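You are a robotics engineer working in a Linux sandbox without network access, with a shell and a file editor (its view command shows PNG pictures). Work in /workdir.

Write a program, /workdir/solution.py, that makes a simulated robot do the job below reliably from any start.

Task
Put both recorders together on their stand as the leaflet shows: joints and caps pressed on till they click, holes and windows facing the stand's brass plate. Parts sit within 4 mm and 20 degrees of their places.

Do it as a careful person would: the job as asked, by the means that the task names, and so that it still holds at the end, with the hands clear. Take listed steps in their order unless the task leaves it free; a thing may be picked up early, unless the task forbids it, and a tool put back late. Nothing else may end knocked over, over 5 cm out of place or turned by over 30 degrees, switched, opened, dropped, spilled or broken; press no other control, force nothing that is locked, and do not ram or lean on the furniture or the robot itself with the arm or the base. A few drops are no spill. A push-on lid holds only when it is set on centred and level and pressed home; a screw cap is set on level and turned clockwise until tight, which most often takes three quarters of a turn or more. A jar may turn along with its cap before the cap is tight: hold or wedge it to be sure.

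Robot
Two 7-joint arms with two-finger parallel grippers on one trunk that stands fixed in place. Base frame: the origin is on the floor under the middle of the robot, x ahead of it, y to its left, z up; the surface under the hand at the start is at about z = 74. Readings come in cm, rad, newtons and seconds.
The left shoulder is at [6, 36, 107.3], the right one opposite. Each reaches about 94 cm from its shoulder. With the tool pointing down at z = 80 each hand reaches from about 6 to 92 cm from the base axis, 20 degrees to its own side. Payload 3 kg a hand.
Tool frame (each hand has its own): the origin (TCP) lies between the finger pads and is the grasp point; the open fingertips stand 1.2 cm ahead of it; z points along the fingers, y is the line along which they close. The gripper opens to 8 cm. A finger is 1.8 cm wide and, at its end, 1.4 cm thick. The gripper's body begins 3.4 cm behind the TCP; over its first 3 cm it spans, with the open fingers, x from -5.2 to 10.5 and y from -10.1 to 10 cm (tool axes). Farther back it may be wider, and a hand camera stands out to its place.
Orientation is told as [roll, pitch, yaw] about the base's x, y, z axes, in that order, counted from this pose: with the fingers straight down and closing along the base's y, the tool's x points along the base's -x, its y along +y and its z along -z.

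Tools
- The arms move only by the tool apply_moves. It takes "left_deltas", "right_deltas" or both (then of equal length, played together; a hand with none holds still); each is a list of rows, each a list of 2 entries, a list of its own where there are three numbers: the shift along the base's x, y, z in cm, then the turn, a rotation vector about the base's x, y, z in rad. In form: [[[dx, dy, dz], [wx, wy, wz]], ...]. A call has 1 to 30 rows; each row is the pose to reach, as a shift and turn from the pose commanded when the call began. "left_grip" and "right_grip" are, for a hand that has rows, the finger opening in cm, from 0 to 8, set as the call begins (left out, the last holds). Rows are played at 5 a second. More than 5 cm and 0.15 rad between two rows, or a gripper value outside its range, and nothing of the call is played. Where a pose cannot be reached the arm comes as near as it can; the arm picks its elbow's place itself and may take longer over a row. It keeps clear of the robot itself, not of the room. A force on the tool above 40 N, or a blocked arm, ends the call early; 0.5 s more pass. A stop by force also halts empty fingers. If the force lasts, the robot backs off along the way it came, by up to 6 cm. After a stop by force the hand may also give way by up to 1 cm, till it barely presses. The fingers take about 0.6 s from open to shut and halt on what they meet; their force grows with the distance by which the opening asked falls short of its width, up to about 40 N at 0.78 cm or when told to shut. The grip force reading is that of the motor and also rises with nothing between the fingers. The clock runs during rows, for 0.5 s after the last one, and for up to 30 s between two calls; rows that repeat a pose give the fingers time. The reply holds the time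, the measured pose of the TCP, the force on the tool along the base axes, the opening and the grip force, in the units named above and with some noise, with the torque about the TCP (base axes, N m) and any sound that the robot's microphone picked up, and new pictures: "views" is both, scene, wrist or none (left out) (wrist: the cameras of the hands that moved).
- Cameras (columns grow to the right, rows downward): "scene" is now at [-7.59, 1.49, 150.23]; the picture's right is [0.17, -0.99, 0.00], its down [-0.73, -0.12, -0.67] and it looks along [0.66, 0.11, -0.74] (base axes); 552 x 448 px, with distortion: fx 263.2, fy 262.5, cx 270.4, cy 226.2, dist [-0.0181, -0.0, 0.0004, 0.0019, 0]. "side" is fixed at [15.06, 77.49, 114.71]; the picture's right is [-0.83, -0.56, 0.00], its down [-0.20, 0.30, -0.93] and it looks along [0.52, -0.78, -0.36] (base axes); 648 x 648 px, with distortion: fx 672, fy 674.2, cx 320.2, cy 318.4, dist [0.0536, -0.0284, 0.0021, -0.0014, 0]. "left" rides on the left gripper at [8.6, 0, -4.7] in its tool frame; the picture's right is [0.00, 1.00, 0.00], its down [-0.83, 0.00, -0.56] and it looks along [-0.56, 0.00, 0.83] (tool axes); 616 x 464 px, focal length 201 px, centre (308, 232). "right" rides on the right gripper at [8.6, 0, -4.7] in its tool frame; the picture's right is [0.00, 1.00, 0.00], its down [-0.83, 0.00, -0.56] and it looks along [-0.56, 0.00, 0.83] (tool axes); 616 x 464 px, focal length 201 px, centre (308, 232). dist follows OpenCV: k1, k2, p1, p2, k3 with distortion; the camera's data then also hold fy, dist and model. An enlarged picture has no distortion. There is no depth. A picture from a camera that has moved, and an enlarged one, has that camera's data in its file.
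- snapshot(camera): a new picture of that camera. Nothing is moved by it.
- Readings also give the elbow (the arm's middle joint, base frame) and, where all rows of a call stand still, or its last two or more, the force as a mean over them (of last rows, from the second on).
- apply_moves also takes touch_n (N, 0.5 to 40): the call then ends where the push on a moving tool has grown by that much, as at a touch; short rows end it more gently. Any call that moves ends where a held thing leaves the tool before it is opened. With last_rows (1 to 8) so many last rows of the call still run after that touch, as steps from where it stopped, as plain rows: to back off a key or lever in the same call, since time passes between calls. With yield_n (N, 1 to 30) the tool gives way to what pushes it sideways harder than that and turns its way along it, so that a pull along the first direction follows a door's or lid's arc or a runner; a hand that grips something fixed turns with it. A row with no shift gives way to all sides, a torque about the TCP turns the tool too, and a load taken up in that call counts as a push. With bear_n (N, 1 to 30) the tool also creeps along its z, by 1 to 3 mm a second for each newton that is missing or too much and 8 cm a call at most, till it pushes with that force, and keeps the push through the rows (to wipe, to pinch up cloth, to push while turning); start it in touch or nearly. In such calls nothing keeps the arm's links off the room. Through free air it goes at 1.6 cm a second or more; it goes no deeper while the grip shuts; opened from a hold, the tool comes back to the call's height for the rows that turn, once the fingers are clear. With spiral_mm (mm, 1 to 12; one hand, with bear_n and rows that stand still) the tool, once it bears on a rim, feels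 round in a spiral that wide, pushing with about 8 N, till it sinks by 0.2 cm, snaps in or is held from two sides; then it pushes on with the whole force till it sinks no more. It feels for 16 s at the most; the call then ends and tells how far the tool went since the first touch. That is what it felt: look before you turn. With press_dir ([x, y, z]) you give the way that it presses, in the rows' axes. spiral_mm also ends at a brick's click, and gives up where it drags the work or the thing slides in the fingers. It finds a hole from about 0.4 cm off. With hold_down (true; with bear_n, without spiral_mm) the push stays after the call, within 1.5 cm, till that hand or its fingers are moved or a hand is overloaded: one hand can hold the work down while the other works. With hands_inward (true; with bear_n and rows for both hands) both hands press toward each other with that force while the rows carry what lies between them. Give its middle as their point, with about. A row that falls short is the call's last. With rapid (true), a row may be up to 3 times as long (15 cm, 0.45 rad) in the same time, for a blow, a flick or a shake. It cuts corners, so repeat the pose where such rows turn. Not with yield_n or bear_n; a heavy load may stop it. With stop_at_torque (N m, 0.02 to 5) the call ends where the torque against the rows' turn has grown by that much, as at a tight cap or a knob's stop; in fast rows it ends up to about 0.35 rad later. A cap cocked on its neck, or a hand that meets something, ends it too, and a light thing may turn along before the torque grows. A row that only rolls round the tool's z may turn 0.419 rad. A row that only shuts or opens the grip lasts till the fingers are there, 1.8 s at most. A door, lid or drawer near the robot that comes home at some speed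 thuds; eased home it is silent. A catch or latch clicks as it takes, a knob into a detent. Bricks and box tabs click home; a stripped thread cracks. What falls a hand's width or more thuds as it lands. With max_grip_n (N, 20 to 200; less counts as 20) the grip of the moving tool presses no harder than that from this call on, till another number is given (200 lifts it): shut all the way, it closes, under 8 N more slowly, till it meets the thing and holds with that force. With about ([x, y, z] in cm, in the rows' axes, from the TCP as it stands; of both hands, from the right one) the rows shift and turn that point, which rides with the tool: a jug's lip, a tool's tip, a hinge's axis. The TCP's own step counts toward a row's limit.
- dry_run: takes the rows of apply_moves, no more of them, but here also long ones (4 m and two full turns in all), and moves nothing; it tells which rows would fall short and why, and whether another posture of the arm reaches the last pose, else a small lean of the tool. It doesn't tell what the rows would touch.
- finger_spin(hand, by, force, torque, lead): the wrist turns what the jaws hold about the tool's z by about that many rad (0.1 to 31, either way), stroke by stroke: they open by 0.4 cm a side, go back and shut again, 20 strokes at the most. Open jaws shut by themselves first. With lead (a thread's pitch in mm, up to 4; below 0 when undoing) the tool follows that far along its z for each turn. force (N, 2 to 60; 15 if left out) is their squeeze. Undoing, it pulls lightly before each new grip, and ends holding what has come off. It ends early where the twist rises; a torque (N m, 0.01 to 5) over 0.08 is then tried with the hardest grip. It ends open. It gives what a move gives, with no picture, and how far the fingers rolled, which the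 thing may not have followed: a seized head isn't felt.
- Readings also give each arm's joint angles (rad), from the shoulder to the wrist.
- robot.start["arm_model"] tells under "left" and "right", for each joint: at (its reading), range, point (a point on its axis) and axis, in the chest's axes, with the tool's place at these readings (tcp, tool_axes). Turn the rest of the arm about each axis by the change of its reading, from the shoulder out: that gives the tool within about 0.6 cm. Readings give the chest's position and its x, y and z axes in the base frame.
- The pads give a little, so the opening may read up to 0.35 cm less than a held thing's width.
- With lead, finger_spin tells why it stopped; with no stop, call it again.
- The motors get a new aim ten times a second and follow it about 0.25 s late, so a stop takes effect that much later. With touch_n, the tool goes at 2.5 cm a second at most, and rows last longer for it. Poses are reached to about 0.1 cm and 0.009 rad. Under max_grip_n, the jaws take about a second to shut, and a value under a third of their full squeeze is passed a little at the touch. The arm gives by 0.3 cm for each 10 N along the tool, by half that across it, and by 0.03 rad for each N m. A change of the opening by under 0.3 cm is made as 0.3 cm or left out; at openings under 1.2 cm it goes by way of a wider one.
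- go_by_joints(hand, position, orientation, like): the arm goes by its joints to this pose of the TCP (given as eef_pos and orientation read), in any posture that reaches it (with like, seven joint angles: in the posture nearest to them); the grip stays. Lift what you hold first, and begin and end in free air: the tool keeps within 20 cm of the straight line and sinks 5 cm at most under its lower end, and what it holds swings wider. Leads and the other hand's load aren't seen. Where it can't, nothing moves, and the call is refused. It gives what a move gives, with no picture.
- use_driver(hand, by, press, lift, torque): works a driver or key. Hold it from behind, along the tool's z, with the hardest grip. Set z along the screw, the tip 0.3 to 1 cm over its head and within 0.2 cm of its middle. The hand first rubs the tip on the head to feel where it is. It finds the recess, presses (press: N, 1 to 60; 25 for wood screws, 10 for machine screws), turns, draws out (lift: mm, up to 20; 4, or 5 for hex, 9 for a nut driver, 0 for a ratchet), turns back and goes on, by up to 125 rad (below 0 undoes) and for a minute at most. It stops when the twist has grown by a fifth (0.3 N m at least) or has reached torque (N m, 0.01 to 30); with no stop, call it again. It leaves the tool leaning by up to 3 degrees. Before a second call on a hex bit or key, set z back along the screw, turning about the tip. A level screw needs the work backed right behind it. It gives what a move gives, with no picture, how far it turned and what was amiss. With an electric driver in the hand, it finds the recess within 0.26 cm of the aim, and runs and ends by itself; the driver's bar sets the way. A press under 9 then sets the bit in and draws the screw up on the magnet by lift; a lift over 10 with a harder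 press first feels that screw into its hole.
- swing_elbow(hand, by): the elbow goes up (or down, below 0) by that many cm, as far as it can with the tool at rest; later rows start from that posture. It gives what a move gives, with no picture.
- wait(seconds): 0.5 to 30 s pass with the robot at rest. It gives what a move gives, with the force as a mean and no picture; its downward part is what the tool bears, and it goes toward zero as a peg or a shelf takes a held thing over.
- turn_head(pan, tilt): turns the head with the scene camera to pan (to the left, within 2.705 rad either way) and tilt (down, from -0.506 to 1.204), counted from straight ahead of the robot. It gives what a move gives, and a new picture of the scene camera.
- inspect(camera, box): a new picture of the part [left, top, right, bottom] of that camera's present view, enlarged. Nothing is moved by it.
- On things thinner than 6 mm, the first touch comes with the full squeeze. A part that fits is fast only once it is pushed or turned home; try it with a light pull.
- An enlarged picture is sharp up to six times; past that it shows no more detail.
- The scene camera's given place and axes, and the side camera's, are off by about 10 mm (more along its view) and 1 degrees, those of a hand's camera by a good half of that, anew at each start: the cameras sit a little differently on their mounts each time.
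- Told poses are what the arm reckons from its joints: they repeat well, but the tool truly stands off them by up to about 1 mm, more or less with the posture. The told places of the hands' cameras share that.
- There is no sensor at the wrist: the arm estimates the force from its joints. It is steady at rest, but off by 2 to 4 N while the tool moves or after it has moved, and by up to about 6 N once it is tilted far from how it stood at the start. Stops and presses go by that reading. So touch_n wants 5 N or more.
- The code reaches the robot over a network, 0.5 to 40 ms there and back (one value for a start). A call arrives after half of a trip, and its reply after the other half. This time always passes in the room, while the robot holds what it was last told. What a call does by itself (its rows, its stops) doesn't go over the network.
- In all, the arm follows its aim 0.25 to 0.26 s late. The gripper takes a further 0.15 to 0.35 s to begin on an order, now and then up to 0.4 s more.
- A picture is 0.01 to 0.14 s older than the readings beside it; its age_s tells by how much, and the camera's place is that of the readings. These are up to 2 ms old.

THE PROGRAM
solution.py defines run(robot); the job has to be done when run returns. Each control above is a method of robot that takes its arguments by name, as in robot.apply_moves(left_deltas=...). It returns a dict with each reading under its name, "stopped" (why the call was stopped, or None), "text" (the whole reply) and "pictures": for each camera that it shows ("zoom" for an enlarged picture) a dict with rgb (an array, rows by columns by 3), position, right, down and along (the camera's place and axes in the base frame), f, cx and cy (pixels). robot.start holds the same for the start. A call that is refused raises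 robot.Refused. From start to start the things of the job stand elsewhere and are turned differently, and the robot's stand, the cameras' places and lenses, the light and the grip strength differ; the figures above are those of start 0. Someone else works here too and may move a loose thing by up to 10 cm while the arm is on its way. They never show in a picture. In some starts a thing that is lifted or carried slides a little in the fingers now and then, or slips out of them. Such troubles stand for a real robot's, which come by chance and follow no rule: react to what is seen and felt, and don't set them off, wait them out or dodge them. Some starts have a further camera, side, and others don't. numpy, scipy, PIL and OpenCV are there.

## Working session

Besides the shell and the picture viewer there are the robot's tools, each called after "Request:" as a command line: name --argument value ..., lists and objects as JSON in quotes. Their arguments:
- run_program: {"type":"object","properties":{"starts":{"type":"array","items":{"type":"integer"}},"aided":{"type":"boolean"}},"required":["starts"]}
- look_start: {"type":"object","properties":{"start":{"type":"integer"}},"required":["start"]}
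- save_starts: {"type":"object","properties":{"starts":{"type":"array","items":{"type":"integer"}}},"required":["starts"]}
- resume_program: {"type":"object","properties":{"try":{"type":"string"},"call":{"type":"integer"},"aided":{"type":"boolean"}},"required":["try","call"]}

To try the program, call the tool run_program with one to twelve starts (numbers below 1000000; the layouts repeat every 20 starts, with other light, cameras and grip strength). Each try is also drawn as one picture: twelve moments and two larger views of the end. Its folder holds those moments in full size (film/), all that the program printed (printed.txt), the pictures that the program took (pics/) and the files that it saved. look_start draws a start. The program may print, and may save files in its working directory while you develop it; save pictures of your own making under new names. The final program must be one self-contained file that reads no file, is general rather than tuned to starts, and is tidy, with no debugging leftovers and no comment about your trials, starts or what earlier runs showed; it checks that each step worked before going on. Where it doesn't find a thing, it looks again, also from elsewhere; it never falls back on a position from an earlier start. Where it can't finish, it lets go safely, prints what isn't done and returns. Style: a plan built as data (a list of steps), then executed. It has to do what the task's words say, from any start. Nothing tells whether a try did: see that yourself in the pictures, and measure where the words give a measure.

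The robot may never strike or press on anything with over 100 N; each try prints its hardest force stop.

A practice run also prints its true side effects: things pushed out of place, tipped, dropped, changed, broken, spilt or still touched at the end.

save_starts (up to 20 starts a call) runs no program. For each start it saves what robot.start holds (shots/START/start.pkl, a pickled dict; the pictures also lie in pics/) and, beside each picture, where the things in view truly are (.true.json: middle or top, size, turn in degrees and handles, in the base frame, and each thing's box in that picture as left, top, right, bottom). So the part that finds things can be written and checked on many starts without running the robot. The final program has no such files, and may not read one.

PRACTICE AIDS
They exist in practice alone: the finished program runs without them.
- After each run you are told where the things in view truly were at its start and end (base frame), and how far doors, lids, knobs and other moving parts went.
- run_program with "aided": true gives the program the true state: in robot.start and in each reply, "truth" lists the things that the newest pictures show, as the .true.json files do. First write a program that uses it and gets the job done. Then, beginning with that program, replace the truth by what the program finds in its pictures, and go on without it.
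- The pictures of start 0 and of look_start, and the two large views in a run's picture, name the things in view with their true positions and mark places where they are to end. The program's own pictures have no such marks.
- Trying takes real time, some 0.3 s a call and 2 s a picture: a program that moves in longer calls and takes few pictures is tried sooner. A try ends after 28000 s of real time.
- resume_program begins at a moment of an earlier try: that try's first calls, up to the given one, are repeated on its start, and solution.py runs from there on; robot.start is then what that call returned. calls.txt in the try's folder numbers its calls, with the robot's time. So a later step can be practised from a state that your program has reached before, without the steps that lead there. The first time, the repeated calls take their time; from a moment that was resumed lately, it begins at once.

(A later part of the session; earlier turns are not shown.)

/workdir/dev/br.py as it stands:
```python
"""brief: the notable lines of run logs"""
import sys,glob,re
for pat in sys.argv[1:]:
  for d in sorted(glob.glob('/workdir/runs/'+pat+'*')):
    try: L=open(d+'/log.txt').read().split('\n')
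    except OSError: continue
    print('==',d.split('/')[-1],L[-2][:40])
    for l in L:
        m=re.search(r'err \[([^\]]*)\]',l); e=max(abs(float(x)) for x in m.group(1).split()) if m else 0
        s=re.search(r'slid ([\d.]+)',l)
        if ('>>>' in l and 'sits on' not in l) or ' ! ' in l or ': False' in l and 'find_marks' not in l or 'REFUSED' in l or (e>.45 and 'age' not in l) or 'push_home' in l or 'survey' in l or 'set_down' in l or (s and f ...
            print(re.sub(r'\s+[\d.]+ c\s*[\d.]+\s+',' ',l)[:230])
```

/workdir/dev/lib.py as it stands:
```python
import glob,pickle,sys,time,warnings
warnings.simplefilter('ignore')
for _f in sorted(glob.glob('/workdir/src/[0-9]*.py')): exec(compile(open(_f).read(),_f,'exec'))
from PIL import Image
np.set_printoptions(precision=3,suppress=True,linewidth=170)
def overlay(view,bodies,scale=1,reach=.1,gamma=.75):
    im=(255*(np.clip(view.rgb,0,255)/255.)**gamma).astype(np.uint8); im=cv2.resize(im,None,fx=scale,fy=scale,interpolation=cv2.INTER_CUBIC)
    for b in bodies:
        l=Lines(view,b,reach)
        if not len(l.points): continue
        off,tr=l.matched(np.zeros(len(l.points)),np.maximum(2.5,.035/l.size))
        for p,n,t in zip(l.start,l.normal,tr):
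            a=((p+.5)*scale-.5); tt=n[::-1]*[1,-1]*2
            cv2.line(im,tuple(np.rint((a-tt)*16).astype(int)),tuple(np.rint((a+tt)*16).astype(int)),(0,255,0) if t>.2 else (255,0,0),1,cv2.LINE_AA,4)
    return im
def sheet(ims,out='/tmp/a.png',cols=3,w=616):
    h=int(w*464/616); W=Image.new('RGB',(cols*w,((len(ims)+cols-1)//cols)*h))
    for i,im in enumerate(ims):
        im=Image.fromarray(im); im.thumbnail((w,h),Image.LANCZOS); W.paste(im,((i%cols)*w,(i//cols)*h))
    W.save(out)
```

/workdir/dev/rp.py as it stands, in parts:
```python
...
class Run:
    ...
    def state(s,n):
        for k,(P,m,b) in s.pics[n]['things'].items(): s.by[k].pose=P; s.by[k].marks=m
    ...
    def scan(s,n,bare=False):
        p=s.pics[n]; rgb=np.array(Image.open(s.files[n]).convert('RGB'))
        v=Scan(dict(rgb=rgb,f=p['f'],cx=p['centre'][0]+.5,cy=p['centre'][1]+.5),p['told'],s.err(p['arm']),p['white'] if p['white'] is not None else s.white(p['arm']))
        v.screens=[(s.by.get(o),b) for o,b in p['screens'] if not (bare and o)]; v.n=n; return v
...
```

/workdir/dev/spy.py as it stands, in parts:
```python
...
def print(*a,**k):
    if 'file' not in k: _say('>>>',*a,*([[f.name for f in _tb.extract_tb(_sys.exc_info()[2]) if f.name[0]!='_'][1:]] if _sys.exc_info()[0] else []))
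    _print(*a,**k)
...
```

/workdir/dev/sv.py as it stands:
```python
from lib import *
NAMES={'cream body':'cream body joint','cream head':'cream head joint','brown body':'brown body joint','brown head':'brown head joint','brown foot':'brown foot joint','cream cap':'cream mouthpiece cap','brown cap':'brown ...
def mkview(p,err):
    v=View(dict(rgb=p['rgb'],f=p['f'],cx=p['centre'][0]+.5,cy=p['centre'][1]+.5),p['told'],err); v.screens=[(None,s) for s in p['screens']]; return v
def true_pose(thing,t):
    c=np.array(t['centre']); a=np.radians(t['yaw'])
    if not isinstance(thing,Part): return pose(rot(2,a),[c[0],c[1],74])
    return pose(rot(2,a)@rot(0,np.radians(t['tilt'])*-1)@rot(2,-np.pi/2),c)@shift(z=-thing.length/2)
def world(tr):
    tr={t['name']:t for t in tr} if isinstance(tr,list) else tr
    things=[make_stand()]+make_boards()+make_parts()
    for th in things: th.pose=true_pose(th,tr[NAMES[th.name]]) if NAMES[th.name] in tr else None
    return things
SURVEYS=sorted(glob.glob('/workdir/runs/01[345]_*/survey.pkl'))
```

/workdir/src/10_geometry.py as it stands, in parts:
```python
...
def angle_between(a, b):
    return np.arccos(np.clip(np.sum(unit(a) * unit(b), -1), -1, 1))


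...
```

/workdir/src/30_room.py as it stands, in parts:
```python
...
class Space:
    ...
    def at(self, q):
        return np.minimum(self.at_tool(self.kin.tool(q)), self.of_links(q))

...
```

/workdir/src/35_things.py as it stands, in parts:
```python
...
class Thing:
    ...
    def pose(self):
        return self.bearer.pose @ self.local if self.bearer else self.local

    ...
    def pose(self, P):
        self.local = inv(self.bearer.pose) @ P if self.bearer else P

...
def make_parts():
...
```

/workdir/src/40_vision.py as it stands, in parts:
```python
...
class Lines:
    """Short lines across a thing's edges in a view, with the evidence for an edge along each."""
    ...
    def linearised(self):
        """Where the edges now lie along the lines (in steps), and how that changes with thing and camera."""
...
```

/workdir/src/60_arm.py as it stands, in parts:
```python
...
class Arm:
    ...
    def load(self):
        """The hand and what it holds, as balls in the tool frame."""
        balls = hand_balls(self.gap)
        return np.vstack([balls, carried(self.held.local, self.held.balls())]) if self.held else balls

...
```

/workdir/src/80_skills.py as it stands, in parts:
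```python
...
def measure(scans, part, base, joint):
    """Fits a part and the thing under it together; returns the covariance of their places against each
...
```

Request:
run_program --starts '[101,104,107,110,111,113]' --aided true

```text
start 101: the program ran to its end; ended at 796 s after 550 calls; force stops 0; side effects: none; picture: runs/021_start101/film.png
truly, at the start (base frame, cm): recorder stand middle [71.3, 5.0, 76.9], turned 33.0 degrees; cream body joint middle [76.2, -26.0, 76.4], turned -72.0 degrees; brown foot joint middle [71.4, 37.1, 77.5], turned -19.0 degrees; cream head joint middle [76.7, -14.3, 76.4], turned -72.0 degrees; cream mouthpiece cap middle [73.5, -7.4, 75.1], turned 79.0 degrees; brown body joint middle [74.2, 32.6, 76.6], turned -90.0 degrees; brown head joint middle [78.9, 23.6, 76.7], turned -90.0 degrees; brown mouthpiece cap middle [77.6, -8.1, 75.8], turned -171.0 degrees; sopranino parts board middle [74.5, -20.3, 75.2], turned -72.0 degrees; descant parts board middle [74.5, 28.1, 75.3], turned -90.0 degrees
truly, at the end (base frame, cm): recorder stand middle [71.3, 5.0, 76.9], turned 33.0 degrees; cream body joint middle [75.0, 8.3, 85.0], turned 33.0 degrees; brown foot joint middle [66.6, 3.0, 79.5], turned 33.0 degrees; cream head joint middle [75.0, 8.3, 96.6], turned 29.0 degrees; cream mouthpiece cap middle [75.0, 8.3, 100.2], turned -63.0 degrees; brown body joint middle [66.6, 3.0, 90.1], turned 41.0 degrees; brown head joint middle [66.6, 3.0, 103.2], turned 31.0 degrees; brown mouthpiece cap middle [66.6, 3.0, 107.9], turned 152.0 degrees; closet door middle [42.7, -66.6, 105.6], slid to 88.0 (shut 0.0, open 88.0)
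truly, parts that move: closet door slides from 0 (shut) to 880 (open) mm: 880 at the start, 880 to 880 on the way, 880 at the end
The cream body sits on the thin peg.
The cream head sits on the cream body.
cream cap: the cream cap could not be reached
The cream cap sits on the cream head.
The brown foot sits on the thick peg.
brown body: the brown body and its place could not be measured
brown body: the brown body and its place could not be measured
The brown body sits on the brown foot.
The brown head sits on the brown body.
The brown cap sits on the brown head.

start 104: the program ran to its end; ended at 804 s after 550 calls; force stops 0; side effects: none; picture: runs/021_start104/film.png
truly, at the start (base frame, cm): recorder stand middle [63.2, 0.8, 76.9], turned 122.0 degrees; cream body joint middle [68.1, -30.0, 76.4], turned -96.0 degrees; brown foot joint middle [60.7, 12.7, 76.9], turned -60.0 degrees; cream head joint middle [73.2, -19.5, 76.4], turned -96.0 degrees; cream mouthpiece cap middle [63.5, -16.0, 75.7], turned 76.0 degrees; brown body joint middle [68.2, 30.0, 76.6], turned -90.0 degrees; brown head joint middle [72.9, 21.0, 76.7], turned -90.0 degrees; brown mouthpiece cap middle [54.7, -25.3, 75.7], turned -82.0 degrees; descant parts board middle [68.5, 25.5, 75.3], turned -90.0 degrees; sopranino parts board middle [68.7, -24.1, 75.2], turned -96.0 degrees
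truly, at the end (base frame, cm): recorder stand middle [63.2, 0.8, 76.9], turned 122.0 degrees; cream body joint middle [59.8, 4.6, 85.0], turned 123.0 degrees; brown foot joint middle [65.2, -3.8, 79.5], turned 122.0 degrees; cream head joint middle [59.8, 4.6, 96.6], turned 121.0 degrees; cream mouthpiece cap middle [59.8, 4.6, 100.2], turned -179.0 degrees; brown body joint middle [65.2, -3.8, 90.1], turned 123.0 degrees; brown head joint middle [65.2, -3.8, 103.2], turned 116.0 degrees; brown mouthpiece cap middle [65.2, -3.8, 107.9], turned -36.0 degrees; closet door middle [37.7, -71.6, 105.6], slid to 88.0 (shut 0.0, open 88.0)
truly, parts that move: closet door slides from 0 (shut) to 880 (open) mm: 880 at the start, 880 to 880 on the way, 880 at the end
The cream body sits on the thin peg.
The cream head sits on the cream body.
The cream cap sits on the cream head.
The brown foot sits on the thick peg.
The brown body sits on the brown foot.
The brown head sits on the brown body.
The brown cap sits on the brown head.

start 107: the program ran to its end; ended at 621 s after 424 calls; force stops 0; side effects: none; picture: runs/021_start107/film.png
truly, at the start (base frame, cm): recorder stand middle [58.2, 6.7, 76.9], turned 6.0 degrees; cream body joint middle [58.3, -21.7, 76.4], turned -98.0 degrees; brown foot joint middle [55.3, 25.4, 77.5], turned 120.0 degrees; cream head joint middle [63.9, -11.4, 76.4], turned -98.0 degrees; cream mouthpiece cap middle [40.0, -21.9, 75.1], turned 7.0 degrees; brown body joint middle [62.4, 37.0, 76.6], turned -98.0 degrees; brown head joint middle [65.7, 27.4, 76.7], turned -98.0 degrees; brown mouthpiece cap middle [66.9, -16.1, 76.0], turned 76.0 degrees; sopranino parts board middle [59.2, -15.9,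 75.2], turned -98.0 degrees; recorder leaflet middle [88.7, 2.1, 87.3], turned -87.0 degrees; descant parts board middle [62.0, 32.4, 75.3], turned -98.0 degrees
truly, at the end (base frame, cm): recorder stand middle [58.2, 6.7, 76.9], turned 6.0 degrees; cream body joint middle [63.1, 8.1, 85.0], turned 5.0 degrees; brown foot joint middle [53.1, 7.0, 79.5], turned 5.0 degrees; cream head joint middle [63.1, 8.1, 96.6], turned 6.0 degrees; cream mouthpiece cap middle [63.1, 8.0, 100.2], turned 19.0 degrees; brown body joint middle [53.1, 7.0, 90.1], turned -1.0 degrees; brown head joint middle [53.2, 7.0, 103.2], turned 5.0 degrees; brown mouthpiece cap middle [53.2, 7.0, 108.0], turned -134.0 degrees; closet door middle [27.7, -61.6, 105.6], slid to 88.0 (shut 0.0, open 88.0); descant parts board middle [62.0, 32.5, 75.3], turned -98.0 degrees
truly, parts that move: closet door slides from 0 (shut) to 880 (open) mm: 880 at the start, 880 to 880 on the way, 880 at the end
The cream body sits on the thin peg.
The cream head sits on the cream body.
The cream cap sits on the cream head.
The brown foot sits on the thick peg.
brown body: the brown body does not sit as it should
The brown body sits on the brown foot.
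brown head: the brown head does not sit as it should
brown head: the brown head does not sit as it should
The brown head sits on the brown body.
The brown cap sits on the brown head.

start 110: the program ran to its end; ended at 295 s after 194 calls; force stops 0; side effects: none; picture: runs/021_start110/film.png
truly, at the start (base frame, cm): recorder stand middle [69.6, -5.0, 76.9], turned -128.0 degrees; cream body joint middle [74.4, -37.3, 76.4], turned -92.0 degrees; brown foot joint middle [72.9, 9.5, 75.4], turned 161.0 degrees; cream head joint middle [78.8, -26.5, 76.4], turned -92.0 degrees; cream mouthpiece cap middle [85.2, -21.3, 75.4], turned -154.0 degrees; brown body joint middle [75.7, 26.4, 76.6], turned -98.0 degrees; brown head joint middle [79.0, 16.8, 76.7], turned -98.0 degrees; brown mouthpiece cap middle [83.8, -31.6, 76.0], turned 44.0 degrees; descant parts board middle [75.3, 21.8, 75.3], turned -98.0 degrees; sopranino parts board middle [74.7, -31.4, 75.2], turned -92.0 degrees
truly, at the end (base frame, cm): recorder stand middle [69.6, -5.0, 76.9], turned -128.0 degrees; cream body joint middle [67.1, -9.5, 85.0], turned -128.0 degrees; brown foot joint middle [72.9, 9.5, 75.4], turned 161.0 degrees; cream head joint middle [67.1, -9.5, 96.7], turned -129.0 degrees; cream mouthpiece cap middle [85.2, -21.3, 75.4], turned -154.0 degrees; brown body joint middle [75.7, 26.4, 76.6], turned -98.0 degrees; brown head joint middle [79.0, 16.8, 76.7], turned -98.0 degrees; brown mouthpiece cap middle [83.8, -31.7, 76.0], turned 44.0 degrees; closet door middle [42.7, -76.6, 105.6], slid to 88.0 (shut 0.0, open 88.0)
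truly, parts that move: closet door slides from 0 (shut) to 880 (open) mm: 880 at the start, 880 to 880 on the way, 880 at the end
The cream body sits on the thin peg.
The cream head sits on the cream body.
cream cap: the fingers cannot get at the cream cap
cream cap: the fingers cannot get at the cream cap
cream cap: the fingers cannot get at the cream cap
cream cap: the fingers cannot get at the cream cap
cream cap: the fingers cannot get at the cream cap
cream cap: the fingers cannot get at the cream cap
cream cap: the fingers cannot get at the cream cap
cream cap: the fingers cannot get at the cream cap
cream cap: the fingers cannot get at the cream cap
cream cap: the fingers cannot get at the cream cap
cream cap: the fingers cannot get at the cream cap
Stopped: the cream cap could not be put on the cream head. Not put on: cream cap, brown foot, brown body, brown head, brown cap.

start 111: the program ran to its end; ended at 561 s after 399 calls; force stops 0; side effects: none; picture: runs/021_start111/film.png
truly, at the start (base frame, cm): recorder stand middle [70.4, -3.0, 76.9], turned -40.0 degrees; cream body joint middle [68.5, -36.7, 76.4], turned -97.0 degrees; brown foot joint middle [76.1, 6.8, 75.4], turned -177.0 degrees; cream head joint middle [73.7, -26.2, 76.4], turned -97.0 degrees; cream mouthpiece cap middle [59.6, -23.4, 75.7], turned 99.0 degrees; brown body joint middle [68.9, 25.4, 76.6], turned -93.0 degrees; brown head joint middle [73.0, 16.1, 76.7], turned -93.0 degrees; brown mouthpiece cap middle [71.9, -31.6, 76.0], turned 87.0 degrees; descant parts board middle [68.9, 20.8, 75.3], turned -93.0 degrees; sopranino parts board middle [69.2, -30.8, 75.2], turned -97.0 degrees; yellow paint bottle middle [101.8, 31.3, 81.8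], turned -82.0 degrees; blue paint bottle middle [103.0, 23.1, 81.8], turned -68.0 degrees
truly, at the end (base frame, cm): recorder stand middle [70.5, -3.0, 76.9], turned -40.0 degrees; cream body joint middle [74.7, -5.6, 85.0], turned -41.0 degrees; brown foot joint middle [67.1, 0.9, 79.5], turned -48.0 degrees; cream head joint middle [74.7, -5.6, 96.6], turned -35.0 degrees; cream mouthpiece cap middle [74.7, -5.6, 100.2], turned 152.0 degrees; brown body joint middle [67.2, 0.9, 90.1], turned -42.0 degrees; brown head joint middle [67.2, 0.9, 103.2], turned -41.0 degrees; brown mouthpiece cap middle [67.2, 0.9, 107.9], turned -161.0 degrees; closet door middle [37.7, -76.6, 105.6], slid to 88.0 (shut 0.0, open 88.0)
truly, parts that move: closet door slides from 0 (shut) to 880 (open) mm: 880 at the start, 880 to 880 on the way, 880 at the end
The cream body sits on the thin peg.
The cream head sits on the cream body.
The cream cap sits on the cream head.
The brown foot sits on the thick peg.
The brown body sits on the brown foot.
The brown head sits on the brown body.
The brown cap sits on the brown head.

start 113: the program ran to its end; ended at 652 s after 460 calls; force stops 0; side effects: none; picture: runs/021_start113/film.png
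truly, at the start (base frame, cm): recorder stand middle [71.4, 2.6, 76.9], turned 114.0 degrees; cream body joint middle [73.4, -26.5, 76.4], turned -90.0 degrees; brown foot joint middle [70.1, 25.7, 77.5], turned 108.0 degrees; cream head joint middle [77.4, -15.5, 76.4], turned -90.0 degrees; cream mouthpiece cap middle [81.6, -20.0, 75.7], turned -65.0 degrees; brown body joint middle [73.9, 31.5, 76.6], turned -82.0 degrees; brown head joint middle [79.6, 23.2, 76.7], turned -82.0 degrees; brown mouthpiece cap middle [63.3, -19.3, 76.0], turned 178.0 degrees; descant parts board middle [74.7, 27.0, 75.3], turned -82.0 degrees; sopranino parts board middle [73.5, -20.5, 75.2], turned -90.0 degrees
truly, at the end (base frame, cm): recorder stand middle [71.4, 2.6, 76.9], turned 114.0 degrees; cream body joint middle [68.7, 6.9, 85.0], turned 114.0 degrees; brown foot joint middle [72.7, -2.3, 79.5], turned 114.0 degrees; cream head joint middle [68.7, 6.9, 96.6], turned 111.0 degrees; cream mouthpiece cap middle [68.6, 6.9, 100.2], turned 86.0 degrees; brown body joint middle [72.7, -2.3, 90.1], turned 116.0 degrees; brown head joint middle [72.7, -2.2, 103.2], turned 115.0 degrees; brown mouthpiece cap middle [72.7, -2.2, 107.9], turned -171.0 degrees; closet door middle [42.7, -66.6, 105.6], slid to 88.0 (shut 0.0, open 88.0)
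truly, parts that move: closet door slides from 0 (shut) to 880 (open) mm: 880 at the start, 880 to 880 on the way, 880 at the end
The cream body sits on the thin peg.
The cream head sits on the cream body.
The cream cap sits on the cream head.
The brown foot sits on the thick peg.
The brown body sits on the brown foot.
The brown head sits on the brown body.
The brown cap sits on the brown head.
```

```bash
cd /workdir; python dev/br.py 021 | grep -v 'cannot get at'
```

```text
== 021_start101  550  795.8 c 61.0  end rss 287
  86 check_hold: slid 0.26 z9.3 t-0 a-115 s0.1
 106 check_hold: slid 0.21 z8.9 t1 a-124 s0.2
 190 ! apply_moves stopped in row 8 (right hand): the force on the tool changed by as much as was asked; the commanded pose now l
 191 >>> cream cap: the cream cap could not be reached ['attend_to', 'fetch', 'take']
 281 check_hold: slid 0.24 z4.8 t90 a144 s0.0
 327 recognised: True brown body 6/12 31/34 0/0 err [-0.95  0.15 -0.31] tilt 1/5 yaw -6
 327 check_hold: slid 0.30 z15.4 t29 a-118 s0.2
 334 recognised: False brown body 11/209 49/101 0/0 err [-0.93  0.29 -0.1 ] tilt 1/5 yaw -9
 334 measure: False [329, 332, 334]
 337 recognised: False brown body 100/321 48/115 0/0 err [-0.83  0.42 -0.4 ] tilt 3/5 yaw -3
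 337 measure: False [329, 332, 334, 337]
 337 >>> brown body: the brown body and its place could not be measured ['deliver', 'mount', 'measure_joint']
 341 recognised: True brown body 12/12 34/34 0/0 err [-0.76  0.16 -0.46] tilt 1/5 yaw -6
 341 check_hold: slid 0.26 z15.5 t30 a-118 s0.2
 349 recognised: False brown body 21/223 42/118 0/0 err [-0.87  0.38 -0.34] tilt 1/5 yaw -6
 349 measure: False [343, 346, 349]
 352 recognised: False brown body 353/407 33/127 0/0 err [-0.1  -0.05 -0.31] tilt 4/5 yaw 2
 352 measure: False [343, 346, 349, 352]
 352 >>> brown body: the brown body and its place could not be measured ['deliver', 'mount', 'measure_joint']
 356 recognised: True brown body 12/12 31/33 0/0 err [-0.71  0.23 -0.43] tilt 1/5 yaw -6
 356 check_hold: slid 0.21 z15.5 t31 a-118 s0.2
 365 recognised: False brown body 104/222 35/79 0/0 err [-0.62 -0.04 -0.57] tilt 2/4 yaw -0
 365 measure: False [358, 360, 365]
 435 check_hold: slid 0.28 z8.6 t-1 a-148 s0.1
 492 set_down 
 496 ! apply_moves stopped in row 9 (right hand): the force on the tool changed by as much as was asked; the commanded pose now l
== 021_start104  550  803.6 c 55.0  end rss 252
  21 settle: True brown foot [14, 16, 19, 21] 114/116 178/179 0/0 col 0.83 err [ 0.14 -0.06 -0.51] tilt 57/57
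      brown foot err [ 0.14 -0.06 -0.51] tilt 57/57 114/116 178/179 0/0
 241 set_down 
 294 press brown foot err [-0.03 -0.07 -0.03] tilt 0/0 yaw 83 off 0.04 | 2.93:0(0.01)S -0.01:6 -0.01:11 -0.01:10
 334 ! apply_moves stopped in row 5 (right hand): it sank and bears again, or is held from two sides; the commanded pose is now t
 337 press brown foot err [-0.05  0.03 -0.  ] tilt 0/0 yaw -0 off 0.06 | 2.98:0(0.06)S 0.02:5S 0.02:5 0.02:9 0.02:1
== 021_start107  424  620.8 c 43.4  end rss 253
  21 settle: True brown cap [14, 16, 19, 21] 51/52 43/45 0/0 col 1.03 err [ 0.11 -0.08 -0.7 ] tilt 85/90
  21 settle: False cream cap [14, 16, 19, 21] 0/0 0/0 0/0 col 0.00 None
      brown cap err [ 0.11 -0.08 -0.7 ] tilt 85/90 51/52 43/45 0/0
 252 check_hold: slid 0.29 z15.3 t30 a-87 s0.0
 276 >>> brown body: the brown body does not sit as it should ['attend_to']
 332 check_hold: slid 0.36 z9.1 t43 a34 s0.2
 357 >>> brown head: the brown head does not sit as it should ['attend_to']
 366 >>> brown head: the brown head does not sit as it should ['attend_to']
 399 check_hold: slid 0.37 z1.7 t-2 a-21 s0.1
== 021_start110  194  294.7 c 32.4  end rss 235
  21 settle: True brown body [14, 16, 19, 21] 232/242 100/102 0/0 col 0.80 err [ 0.47  0.12 -0.7 ] tilt 90/90
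  21 settle: True cream head [14, 16, 19, 21] 110/112 129/136 0/0 col 0.79 err [ 0.37 -0.15 -0.68] tilt 89/90
  21 settle: True brown cap [14, 16, 19, 21] 51/52 43/45 0/0 col 0.98 err [ 0.59 -0.21 -0.93] tilt 29/90
      cream head err [ 0.37 -0.15 -0.68] tilt 89/90 110/112 129/136 0/0
      brown body err [ 0.47  0.12 -0.7 ] tilt 90/90 232/242 100/102 0/0
      brown cap err [ 0.59 -0.21 -0.93] tilt 29/90 51/52 43/45 0/0
  58 check_hold: slid 0.21 z9.5 t-0 a7 s0.1
 191 >>> Stopped: the cream cap could not be put on the cream head. Not put on: cream cap, brown foot, brown body, brown head, brown cap. ['carry_out']
== 021_start111  399  560.6 c 37.8  end rss 252
  21 settle: True brown body [14, 16, 19, 21] 241/242 87/89 0/0 col 0.72 err [ 0.3   0.02 -0.64] tilt 90/90
  21 settle: True cream head [14, 16, 19, 21] 112/116 125/135 0/0 col 0.91 err [ 0.24 -0.31 -0.46] tilt 88/90
  21 settle: True brown cap [14, 16, 19, 21] 52/52 88/93 0/0 col 1.00 err [ 0.31 -0.4  -0.72] tilt 90/90
      cream head err [ 0.24 -0.31 -0.46] tilt 88/90 112/116 125/135 0/0
      brown body err [ 0.3   0.02 -0.64] tilt 90/90 241/242 87/89 0/0
      brown cap err [ 0.31 -0.4  -0.72] tilt 90/90 52/52 88/93 0/0
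 135 check_hold: slid 0.28 z1.4 t-6 a0 s0.2
 269 check_hold: slid 0.34 z15.3 t59 a78 s0.0
 292 press brown body err [0.01 0.03 0.07] tilt 0/0 yaw 1 off 0.04 | 1.02:3(0.04)S 1.00:7 0.96:8 0.70:6 0.63:9 0.59:11 0.56:12 0.49:16 0.44:19 0.42:22 0.03:17! 0.03:1
== 021_start113  459  651.5 c 46.4  end rss 249
  21 settle: True sopranino board [14, 16, 19, 21] 0/0 156/164 0/0 col 0.94 err [ 1.24 47.32] yaw -172.3
  21 settle: True descant board [14, 16, 19, 21] 0/0 139/143 0/0 col 0.85 err [ -1.2  -48.07] yaw 171.9
  21 settle: True brown cap [14, 16, 19, 21] 52/52 44/44 0/0 col 0.92 err [ 0.21 -0.12 -1.  ] tilt 88/90
      brown cap err [ 0.21 -0.12 -1.  ] tilt 88/90 52/52 44/44 0/0
  59 check_hold: slid 0.24 z9.5 t-1 a6 s0.1
 291 REFUSED go_by_joints it found no way there; nothing moved left
 310 check_hold: slid 0.53 z15.3 t28 a-162 s0.1
```

```bash
cd /workdir; f(){ awk -v a=$2 -v b=$3 '$1+0>=a && $1+0<=b' runs/$1/log.txt | sed -E 's/^ *([0-9]+) +[0-9.]+ c *[0-9.]+ +/\1 /' | cut -c1-200; }; f 021_start107 252 376; echo; f 021_start101 176 205; echo;  f 021_start101 470 520
```

```text
252 recognised: True brown body 0/0 39/40 0/0 err [-0.27  0.15 -0.09] tilt 1/0 yaw -3
252 check_hold: slid 0.29 z15.3 t30 a-87 s0.0
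259 recognised: True brown body 199/203 87/98 0/0 err [-0.03 -0.05 -0.19] tilt 1/1 yaw 7
259 recognised: True brown foot 81/84 118/118 0/0 err [-0.05 -0.04 -0.21] tilt 0/0 yaw -3
259 measure: [0.013 0.017 0.038] [254, 256, 259]
261 recognised: True brown body 247/256 115/126 0/0 err [-0.01  0.01 -0.22] tilt 1/1 yaw 7
261 recognised: True brown foot 101/106 154/154 0/0 err [-0.03 -0.07 -0.24] tilt 0/0 yaw -3
261 measure: [0.011 0.014 0.02 ] [254, 256, 259, 261]
272 press brown body err [-0.05 -0.07 -0.23] tilt 0/0 yaw 7 off 0.06 | 0.99:5(0.04) 0.89:7 0.73:6 0.63:11 0.58:12 0.50:16 0.43:19 0.15:18! 0.14:3
276 recognised: True brown body 168/171 50/56 0/0 err [-0.09 -0.04 -0.22] tilt 2/0 yaw 8
276 recognised: True brown foot 37/37 64/67 0/0 err [0.13 0.01 0.02] tilt 0/0 yaw -3
276 measure: [0.019 0.02  0.036] [275, 276]
276 misfit: aside 0.41 height -0.16 lean 0.030 turn 0.02
276 >>> brown body: the brown body does not sit as it should ['attend_to']
276 examine brown body
286 settle: True brown body [283, 286] 221/228 69/73 0/0 col 0.82 err [ 0.02 -0.07  0.05] tilt 1/0 yaw 8
286 find_marks: False [283, 286] 218/228 78/82 55/59 err [ 0.02 -0.07  0.06] tilt 1/0 yaw 8
288 find_marks: True [283, 286, 288] 287/342 112/117 174/176 err [ 0.06 -0.05  0.04] tilt 0/0 yaw -0
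288 misfit: aside 0.04 height 0.10 lean 0.007 turn 0.12
288 recognised: True brown body 252/342 117/117 175/176 err [ 0.04 -0.04 -0.01] tilt 0/0 yaw -0
288 recognised: True brown foot 62/71 99/109 16/16 err [ 0.13 -0.03  0.03] tilt 0/0 yaw -1
288 measure: [0.009 0.013 0.019] [283, 286, 288]
288 misfit: aside 0.02 height 0.03 lean 0.004 turn 0.12
288 >>> The brown body sits on the brown foot.
288 carry_out BROWN HEAD
288 examine brown head
296 settle: True brown head [292, 296] 134/136 101/108 0/0 col 0.81 err [ 0.04 -0.01  0.03] tilt 90/90
296 find_marks: True [292, 296] 134/136 99/106 36/36 err [ 0.04 -0.01  0.03] tilt 90/90
296 misfit: aside 22.32 height -20.85 lean 1.571 turn 2.90
296 misfit: aside 22.32 height -20.85 lean 1.571 turn 2.90
300 take ('left', 'z5.2 t-0 a3 s0.0')
302 recognised: True brown head 66/66 61/69 18/18 err [-0.01  0.04  0.11] tilt 90/90
304 recognised: True brown head 60/62 66/68 18/18 err [-0.02  0.01  0.09] tilt 90/90
306 take: gap 2.36 want 2.30
308 recognised: True brown head 40/40 57/60 2/2 err [-0.05 -0.    0.11] tilt 90/90
308 check_hold: slid 0.06 z5.1 t0 a4 s0.0
308 hand_over 
313 recognised: True brown head 38/40 56/61 2/3 err [-0.03  0.   -0.03] tilt 76/75
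313 check_hold: slid 0.02 z5.1 t0 a2 s0.1
317 take ('right', 'z8.9 t45 a33 s0.3')
319 recognised: True brown head 19/20 25/26 0/0 err [-0.05 -0.01 -0.11] tilt 75/75
321 recognised: True brown head 0/0 26/26 0/0 err [-0.02  0.   -0.15] tilt 75/75
323 take: gap 2.82 want 2.82
325 mount ('right', '')
332 recognised: True brown head 22/24 16/19 0/0 err [ 0.07  0.03 -0.03] tilt 2/2 yaw 4
332 check_hold: slid 0.36 z9.1 t43 a34 s0.2
340 recognised: True brown head 139/158 84/86 18/18 err [-0.02 -0.03 -0.03] tilt 0/0 yaw 1
340 recognised: True brown body 101/125 54/58 16/16 err [-0.04  0.01 -0.07] tilt 0/0 yaw 3
340 measure: [0.01  0.012 0.015] [334, 336, 340]
353 press brown head err [-0.02 -0.01  0.03] tilt 0/0 yaw 1 off 0.07 | 1.10:4(0.04) 0.90:5 0.71:4 0.60:6 0.56:8 0.45:12 0.40:14 0.26:16 0.04:15 -0.10:18! -0.13:3
357 recognised: True brown head 93/103 64/68 18/18 err [ 0.08  0.   -0.03] tilt 0/0 yaw 2
357 recognised: True brown body 76/76 0/3 16/16 err [-0.23 -0.14  0.1 ] tilt 2/0 yaw 2
357 measure: [0.012 0.018 0.025] [356, 357]
357 misfit: aside 0.51 height -0.18 lean 0.003 turn 0.01
357 >>> brown head: the brown head does not sit as it should ['attend_to']
357 examine brown head
366 settle: True brown head [362, 366] 131/146 62/62 0/0 col 0.84 err [ 0.06 -0.04 -0.03] tilt 0/0 yaw 2
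366 find_marks: True [362, 366] 131/147 65/65 18/18 err [ 0.06 -0.05 -0.03] tilt 0/0 yaw -2
366 misfit: aside 0.47 height -0.18 lean 0.002 turn 0.06
366 recognised: True brown head 134/150 63/63 18/18 err [ 0.05 -0.02 -0.02] tilt 0/0 yaw 1
366 recognised: True brown body 27/35 3/3 0/0 err [-0.17 -0.25  0.05] tilt 2/0 yaw 0
366 measure: [0.018 0.026 0.151] [362, 366]
366 misfit: aside 0.57 height -0.11 lean 0.001 turn 0.01
366 >>> brown head: the brown head does not sit as it should ['attend_to']
366 examine brown head
373 settle: True brown head [369, 373] 131/139 74/74 0/0 col 0.73 err [ 0.05 -0.05 -0.01] tilt 0/0 yaw 1
373 find_marks: False [369, 373] 131/140 74/74 0/0 err [ 0.04 -0.05 -0.01] tilt 0/0 yaw 1
375 find_marks: True [369, 373, 375] 188/208 102/102 18/18 err [ 0.06 -0.06 -0.01] tilt 0/0 yaw -0
375 misfit: aside 0.53 height -0.11 lean 0.001 turn 0.02
375 recognised: True brown head 195/210 102/103 18/18 err [ 0.04 -0.12  0.01] tilt 0/0 yaw -0
375 recognised: True brown body 35/44 0/0 19/19 err [-0.07 -0.03 -0.04] tilt 1/0 yaw 0
375 measure: [0.022 0.028 0.031] [369, 373, 375]
375 misfit: aside 0.03 height 0.00 lean 0.001 turn 0.02
375 >>> The brown head sits on the brown body.
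375 carry_out BROWN CAP
375 examine brown cap

181 settle: True cream cap [178, 181] 38/38 56/64 0/0 col 1.03 err [ 0.03  0.01 -0.05] tilt 94/91
181 misfit: aside 15.97 height -24.04 lean 1.637 turn 0.00
181 misfit: aside 15.97 height -24.04 lean 1.637 turn 0.00
185 take ('right', 'z1.4 t-0 a-15 s0.4')
187 recognised: True cream cap 20/20 23/23 0/0 err [-0.01 -0.06  0.1 ] tilt 92/91
189 recognised: True cream cap 18/18 20/20 0/0 err [-0.02 -0.08  0.13] tilt 91/91
190 ! apply_moves stopped in row 8 (right hand): the force on the tool changed by as much as was asked; the commanded pose now l
191 >>> cream cap: the cream cap could not be reached ['attend_to', 'fetch', 'take']
191 examine cream cap
197 settle: True cream cap [193, 197] 40/40 57/70 0/0 col 1.04 err [-0.01  0.05  0.05] tilt 93/91
197 misfit: aside 15.93 height -23.96 lean 1.629 turn 0.00
197 misfit: aside 15.93 height -23.96 lean 1.629 turn 0.00
199 take ('right', 'z1.4 t-0 a0 s0.4')
201 recognised: True cream cap 18/18 23/48 0/0 err [-0.02  0.11  0.09] tilt 94/91
203 recognised: True cream cap 17/18 17/28 0/0 err [-0.04  0.09  0.09] tilt 94/91
205 take: gap 2.18 want 2.09

479 settle: True brown cap [475, 479] 50/50 59/59 0/0 col 0.93 err [ 0.01 -0.07 -0.05] tilt 106/107
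479 misfit: aside 16.45 height -30.19 lean 1.857 turn 0.00
479 misfit: aside 16.45 height -30.19 lean 1.857 turn 0.00
484 take ('right', 'z2.4 t-30 a0 s0.7')
486 recognised: True brown cap 26/26 11/11 0/0 err [-0.09 -0.07  0.06] tilt 107/107
488 recognised: True brown cap 24/26 16/23 0/0 err [-0.06  0.03  0.21] tilt 107/107
490 take: gap 2.84 want 2.73
492 recognised: True brown cap 7/7 21/21 0/0 err [-0.09  0.08  0.19] tilt 107/107
492 check_hold: slid 0.13 z2.4 t-30 a0 s0.7
492 set_down 
496 ! apply_moves stopped in row 9 (right hand): the force on the tool changed by as much as was asked; the commanded pose now l
498 examine brown cap
503 settle: True brown cap [500, 503] 50/50 67/67 0/0 col 1.04 err [ 0.04 -0.02  0.04] tilt 91/91
503 misfit: aside 31.75 height -31.00 lean 1.581 turn 0.00
503 misfit: aside 31.75 height -31.00 lean 1.581 turn 0.00
505 take ('right', 'z1.8 t-0 a3 s0.4')
507 recognised: True brown cap 26/26 23/23 0/0 err [ 0.08 -0.11  0.13] tilt 92/91
509 recognised: True brown cap 26/26 20/22 0/0 err [ 0.1  -0.11  0.14] tilt 92/91
511 take: gap 2.87 want 2.76
513 recognised: True brown cap 7/9 21/22 0/0 err [ 0.12 -0.06  0.22] tilt 91/92
513 check_hold: slid 0.17 z1.6 t1 a3 s0.3
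513 mount ('right', 'any turn')
517 recognised: True brown cap 7/8 22/22 0/0 err [-0.03 -0.14  0.15] tilt 0/0
517 check_hold: slid 0.02 z1.6 t1 a3 s0.3
```

```bash
cd /workdir; cat > dev/tr.py <<'E'
from sv import *
d,name,a,b=sys.argv[1],sys.argv[2],int(sys.argv[3]),int(sys.argv[4])
part=[p for p in make_parts() if p.name==name][0]
for p in pickle.load(open(glob.glob('/workdir/runs/'+d+'*/pics.pkl')[0],'rb')):
    if a<=p['n']<=b:
        t=p['truth'][NAMES[name]]; P,m,br=p['things'][name]
        print(p['n'],p['arm'][0],p['stack'][-4:-2],'true',t['centre'],t['yaw'],t['tilt'],'age',p['n']-t['n'],'| est',np.round(at(P,part.pivot*Z),2),'yaw %.0f tilt %.1f'%(np.degrees(np.arctan2(P[1,0],P[0,0])+np.pi/2),np.degrees(angle_between(P[:3,2],Z))),br)
E
cd dev; python tr.py 021_start107 'brown body' 225 290;  python tr.py 021_start101 'brown body' 300 385; f(){ awk -v a=$2 -v b=$3 '$1+0>=a && $1+0<=b' ../runs/$1/log.txt | sed -E 's/^ *([0-9]+) +[0-9.]+ c *[0-9.]+ +/\1 /' | cut -c1-200; }; f 021_start107 222 252
```

```text
228 l ['attend_to', 'fetch'] true [62.3, 36.9, 83.5] -98.0 90 age 0 | est [62.36 36.91 83.66] yaw 167 tilt 90.3 left
232 l ['deliver', 'hand_over'] true [47.5, -2.1, 92.9] 94.0 138 age 0 | est [47.45 -2.13 92.96] yaw -79 tilt 138.2 left
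238 r ['deliver', 'hand_over'] true [47.5, -2.1, 93.0] 94.0 138 age 0 | est [47.44 -2.09 93.  ] yaw -79 tilt 138.3 left
240 r ['deliver', 'hand_over'] true [47.5, -2.1, 93.0] 94.0 138 age 0 | est [47.46 -2.35 93.06] yaw -77 tilt 139.6 left
252 r ['deliver', 'mount'] true [53.3, 7.0, 97.2] 9.0 0 age 0 | est [53.11  7.02 97.18] yaw 6 tilt 0.1 right
254 r ['deliver', 'mount'] true [53.4, 6.9, 92.7] 9.0 1 age 0 | est [53.16  6.98 92.61] yaw 6 tilt 0.1 right
256 l ['deliver', 'mount'] true [53.4, 6.9, 92.7] 9.0 1 age 0 | est [53.13  7.   92.6 ] yaw 6 tilt 0.1 right
259 l ['deliver', 'mount'] true [53.4, 6.9, 92.7] 9.0 1 age 0 | est [53.13  6.97 92.61] yaw 6 tilt 0.1 right
261 l ['deliver', 'mount'] true [53.4, 6.8, 92.7] 9.0 1 age 0 | est [53.38  6.84 92.5 ] yaw 16 tilt 1.4 right
275 l ['carry_out', 'deliver'] true [53.2, 7.0, 90.2] -1.0 0 age 0 | est [53.16  6.92 89.88] yaw 6 tilt 0.0 None
276 r ['carry_out', 'deliver'] true [53.2, 7.0, 90.2] -1.0 0 age 0 | est [53.16  6.92 89.88] yaw 6 tilt 0.0 None
283 l ['attend_to', 'examine'] true [53.2, 7.0, 90.2] -1.0 0 age 0 | est [53.11  6.96 89.98] yaw 7 tilt 1.7 None
286 l ['attend_to', 'examine'] true [53.2, 7.0, 90.2] -1.0 0 age 0 | est [53.11  6.96 89.98] yaw 7 tilt 1.7 None
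288 l ['attend_to', 'examine'] true [53.2, 7.0, 90.2] -1.0 0 age 0 | est [53.22  6.93 90.26] yaw 7 tilt 0.7 None
301 l ['attend_to', 'fetch'] true [74.2, 32.6, 76.6] -90.0 90 age 0 | est [74.16 32.46 76.78] yaw 173 tilt 90.4 None
305 l ['attend_to', 'fetch'] true [74.2, 32.5, 83.6] -90.0 90 age 0 | est [74.13 32.43 83.81] yaw 171 tilt 90.5 left
309 l ['deliver', 'hand_over'] true [57.4, 4.3, 89.2] 164.0 13 age 0 | est [57.35  4.34 89.2 ] yaw 163 tilt 13.6 left
314 r ['deliver', 'hand_over'] true [57.4, 4.3, 89.2] 164.0 14 age 0 | est [57.3   4.36 89.2 ] yaw 163 tilt 13.7 left
316 r ['deliver', 'hand_over'] true [57.4, 4.3, 89.2] 164.0 14 age 0 | est [57.5   4.14 89.29] yaw 162 tilt 13.5 left
327 r ['deliver', 'mount'] true [67.4, 2.9, 97.3] 38.0 5 age 0 | est [66.61  2.9  97.06] yaw 32 tilt 0.2 right
329 r ['deliver', 'mount'] true [67.5, 2.7, 93.0] 39.0 5 age 0 | est [66.53  2.84 92.7 ] yaw 33 tilt 0.1 right
332 l ['deliver', 'mount'] true [67.5, 2.7, 93.0] 38.0 5 age 0 | est [66.55  2.85 92.68] yaw 32 tilt 0.1 right
334 l ['deliver', 'mount'] true [67.5, 2.7, 93.0] 38.0 5 age 0 | est [66.57  2.84 92.67] yaw 32 tilt 0.1 right
337 l ['deliver', 'mount'] true [67.5, 2.7, 93.0] 38.0 5 age 0 | est [66.56  2.86 92.66] yaw 32 tilt 0.1 right
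341 r ['deliver', 'mount'] true [67.5, 2.7, 97.5] 38.0 5 age 0 | est [66.66  2.83 97.17] yaw 32 tilt 0.1 right
343 r ['deliver', 'mount'] true [67.4, 2.8, 93.0] 38.0 5 age 0 | est [66.55  2.95 92.58] yaw 32 tilt 0.3 right
346 l ['deliver', 'mount'] true [67.4, 2.8, 93.0] 38.0 5 age 0 | est [66.57  2.96 92.57] yaw 32 tilt 0.3 right
349 l ['deliver', 'mount'] true [67.4, 2.8, 93.0] 38.0 5 age 0 | est [66.56  2.95 92.57] yaw 32 tilt 0.3 right
352 l ['deliver', 'mount'] true [67.4, 2.8, 93.0] 38.0 5 age 0 | est [66.55  2.97 92.56] yaw 32 tilt 0.3 right
356 r ['deliver', 'mount'] true [67.4, 2.7, 97.5] 38.0 5 age 0 | est [66.58  2.91 97.06] yaw 32 tilt 0.3 right
358 r ['deliver', 'mount'] true [67.3, 2.7, 93.1] 38.0 4 age 0 | est [66.6   2.9  92.65] yaw 32 tilt 0.5 right
360 l ['deliver', 'mount'] true [67.3, 2.7, 93.1] 38.0 4 age 0 | est [66.6   2.87 92.67] yaw 32 tilt 0.5 right
365 l ['deliver', 'mount'] true [67.3, 2.7, 93.1] 38.0 4 age 0 | est [66.58  2.86 92.66] yaw 32 tilt 0.4 right
370 l ['deliver', 'mount'] true [67.3, 2.7, 93.1] 38.0 4 age 0 | est [66.6   2.9  92.67] yaw 32 tilt 0.5 right
373 l ['deliver', 'mount'] true [67.3, 2.7, 93.1] 38.0 4 age 0 | est [67.24  2.69 93.08] yaw 38 tilt 3.5 right
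222 recognised: True brown body 117/118 35/35 96/96 err [-0.   -0.05  0.07] tilt 90/90
224 recognised: True brown body 112/114 33/35 96/96 err [-0.02 -0.06  0.11] tilt 90/90
226 take: gap 2.08 want 2.01
228 recognised: True brown body 80/90 29/35 48/48 err [0.05 0.04 0.16] tilt 90/90
228 check_hold: slid 0.05 z8.4 t0 a2 s0.0
228 hand_over 
232 recognised: True brown body 90/90 31/37 48/48 err [-0.05 -0.01  0.05] tilt 138/138
232 check_hold: slid 0.06 z8.4 t0 a2 s0.0
236 take ('right', 'z15.3 t30 a-87 s0.0')
238 recognised: True brown body 74/75 26/30 0/0 err [-0.04 -0.25  0.06] tilt 140/138
240 recognised: True brown body 86/87 26/26 0/0 err [-0.04 -0.14 -0.07] tilt 138/138
242 take: gap 2.33 want 2.19
244 mount ('right', '')
252 recognised: True brown body 0/0 39/40 0/0 err [-0.27  0.15 -0.09] tilt 1/0 yaw -3
252 check_hold: slid 0.29 z15.3 t30 a-87 s0.0
```

```bash
cd /workdir/dev; cat rp.py v2.py
```

```text
"""rebuild scans of a logged run"""
from sv import *
import os
def run_dir(r): return sorted(glob.glob('/workdir/runs/'+r+'*'))[0] if not os.path.isdir('/workdir/runs/'+r) else '/workdir/runs/'+r
class Run:
    def __init__(s,r):
        s.d=run_dir(r); s.pics={p['n']:p for p in pickle.load(open(s.d+'/pics.pkl','rb'))}
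        fs=sorted(glob.glob(s.d+'/pics/*_zoom.png'),key=lambda f:int(os.path.basename(f).split('_')[0])); s.files=dict(zip(s.pics,fs[len(fs)-len(s.pics):]))
        s.stand,s.boards,s.parts=make_stand(),make_boards(),make_parts(); s.things=[s.stand,*s.boards,*s.parts]; s.by={t.name:t for t in s.things}
    def state(s,n):
        for k,(P,m,b) in s.pics[n]['things'].items(): s.by[k].pose=P; s.by[k].marks=m
    def white(s,arm): return next(p['white'] for p in s.pics.values() if p['arm']==arm and p['white'] is not None)
    def err(s,arm): return [p['error'] for p in s.pics.values() if p['arm']==arm][-1].copy()
    def scan(s,n,bare=False):
        p=s.pics[n]; rgb=np.array(Image.open(s.files[n]).convert('RGB'))
        v=Scan(dict(rgb=rgb,f=p['f'],cx=p['centre'][0]+.5,cy=p['centre'][1]+.5),p['told'],s.err(p['arm']),p['white'] if p['white'] is not None else s.white(p['arm']))
        v.screens=[(s.by.get(o),b) for o,b in p['screens'] if not (bare and o)]; v.n=n; return v
    def show(s,ns,cols=2,w=616,state=True,things=None):
        ims=[]
        for n in ns:
            if state: s.state(n)
            im=overlay(s.scan(n),[t for t in things or s.things if t.pose is not None]); cv2.putText(im,str(n),(4,14),0,.5,(255,255,0)); ims.append(im)
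        sheet(ims,cols=cols,w=w)
if __name__=='__main__':
    Run(sys.argv[1]).show([int(a) for a in sys.argv[2:]],cols=2 if len(sys.argv)<7 else 3,w=616 if len(sys.argv)<7 else 500)
from rp import *
def redo(r,ns,a,b):
    R=Run(r); R.state(ns[0]); S=[R.scan(n) for n in ns]; p,q=R.by[a],R.by[b]
    sp=measure(S,p,q,p.pose[:3,3]-.7*Z); t=R.pics[ns[-1]]['truth']
    print(r,a,p.tally.ravel(),q.tally.ravel(),(p.middle-t[NAMES[a]]['centre']).round(2),(q.middle-t[NAMES[b]]['centre']).round(2),sp is not None and np.sqrt(np.linalg.eigvalsh(sp)))
    return [overlay(s,[p,q]) for s in S]
if __name__=='__main__':
    for r in ('017_start103','017_start104','017_start102'):
        R=Run(r); ns=[n for n,p in R.pics.items() if p['stack'][-2:]==['mount','look']]; k=0
        L=open(R.d+'/log.txt').read().split('\n')
        for i,l in enumerate(L):
            if 'measure: True' in l and l.count(',')==2:
                nm=lambda l:[k for k in NAMES if k in l][0]
                redo(r,eval(l[l.index('['):]),nm(L[i-2]),nm(L[i-1]))
```

```bash
cd /workdir/dev; cat > v3.py <<'E'
from rp import *
import lib
R=Run('021_start107'); R.state(259); S=[R.scan(n) for n in (254,256,259)]; p,q=R.by['brown body'],R.by['brown foot']
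yaw=lambda t:np.degrees(np.arctan2(t.pose[1,0],t.pose[0,0])+np.pi/2)
oL=Lines.__init__
def L(s,v,t,r):
    oL(s,v,t,r)
    if t is p and len(s.points): J=s.linearised()[1]; print(v.n,r,'yaw %.1f'%yaw(p),np.bincount(s.kind.astype(int),minlength=3),'J spin rms by kind',[np.round(np.sqrt(np.mean(J[s.kind==k,5]**2)),2) for k in np.unique(s.kind)],np.abs(J[:,5]).max().round(1))
Lines.__init__=L
print(measure(S,p,q,p.pose[:3,3]-.7*Z) is not None,yaw(p))
Lines.__init__=oL
sheet([overlay(s,[p,q]) for s in S],cols=3)
E
python v3.py
```

```text
254 0.6 yaw 5.9 [ 0 40  0] J spin rms by kind [np.float64(0.0)] 0.0
256 0.6 yaw 5.9 [103  30   0] J spin rms by kind [np.float64(0.0), np.float64(0.0)] 0.0
259 0.6 yaw 5.9 [99 22  0] J spin rms by kind [np.float64(0.0), np.float64(0.0)] 0.0
254 0.4 yaw 8.5 [ 0 42  0] J spin rms by kind [np.float64(0.0)] 0.0
256 0.4 yaw 8.5 [103  34   0] J spin rms by kind [np.float64(0.0), np.float64(0.0)] 0.0
259 0.4 yaw 8.5 [101  24   0] J spin rms by kind [np.float64(0.0), np.float64(0.0)] 0.0
254 0.2 yaw 6.4 [ 0 41  0] J spin rms by kind [np.float64(0.0)] 0.0
256 0.2 yaw 6.4 [103  31   0] J spin rms by kind [np.float64(0.0), np.float64(0.0)] 0.0
259 0.2 yaw 6.4 [101  22   0] J spin rms by kind [np.float64(0.0), np.float64(0.0)] 0.0
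254 0.1 yaw 10.0 [ 0 42  0] J spin rms by kind [np.float64(0.0)] 0.0
256 0.1 yaw 10.0 [102  33   0] J spin rms by kind [np.float64(0.0), np.float64(0.0)] 0.0
259 0.1 yaw 10.0 [101  23   0] J spin rms by kind [np.float64(0.0), np.float64(0.0)] 0.0
True 16.0335684473916
```

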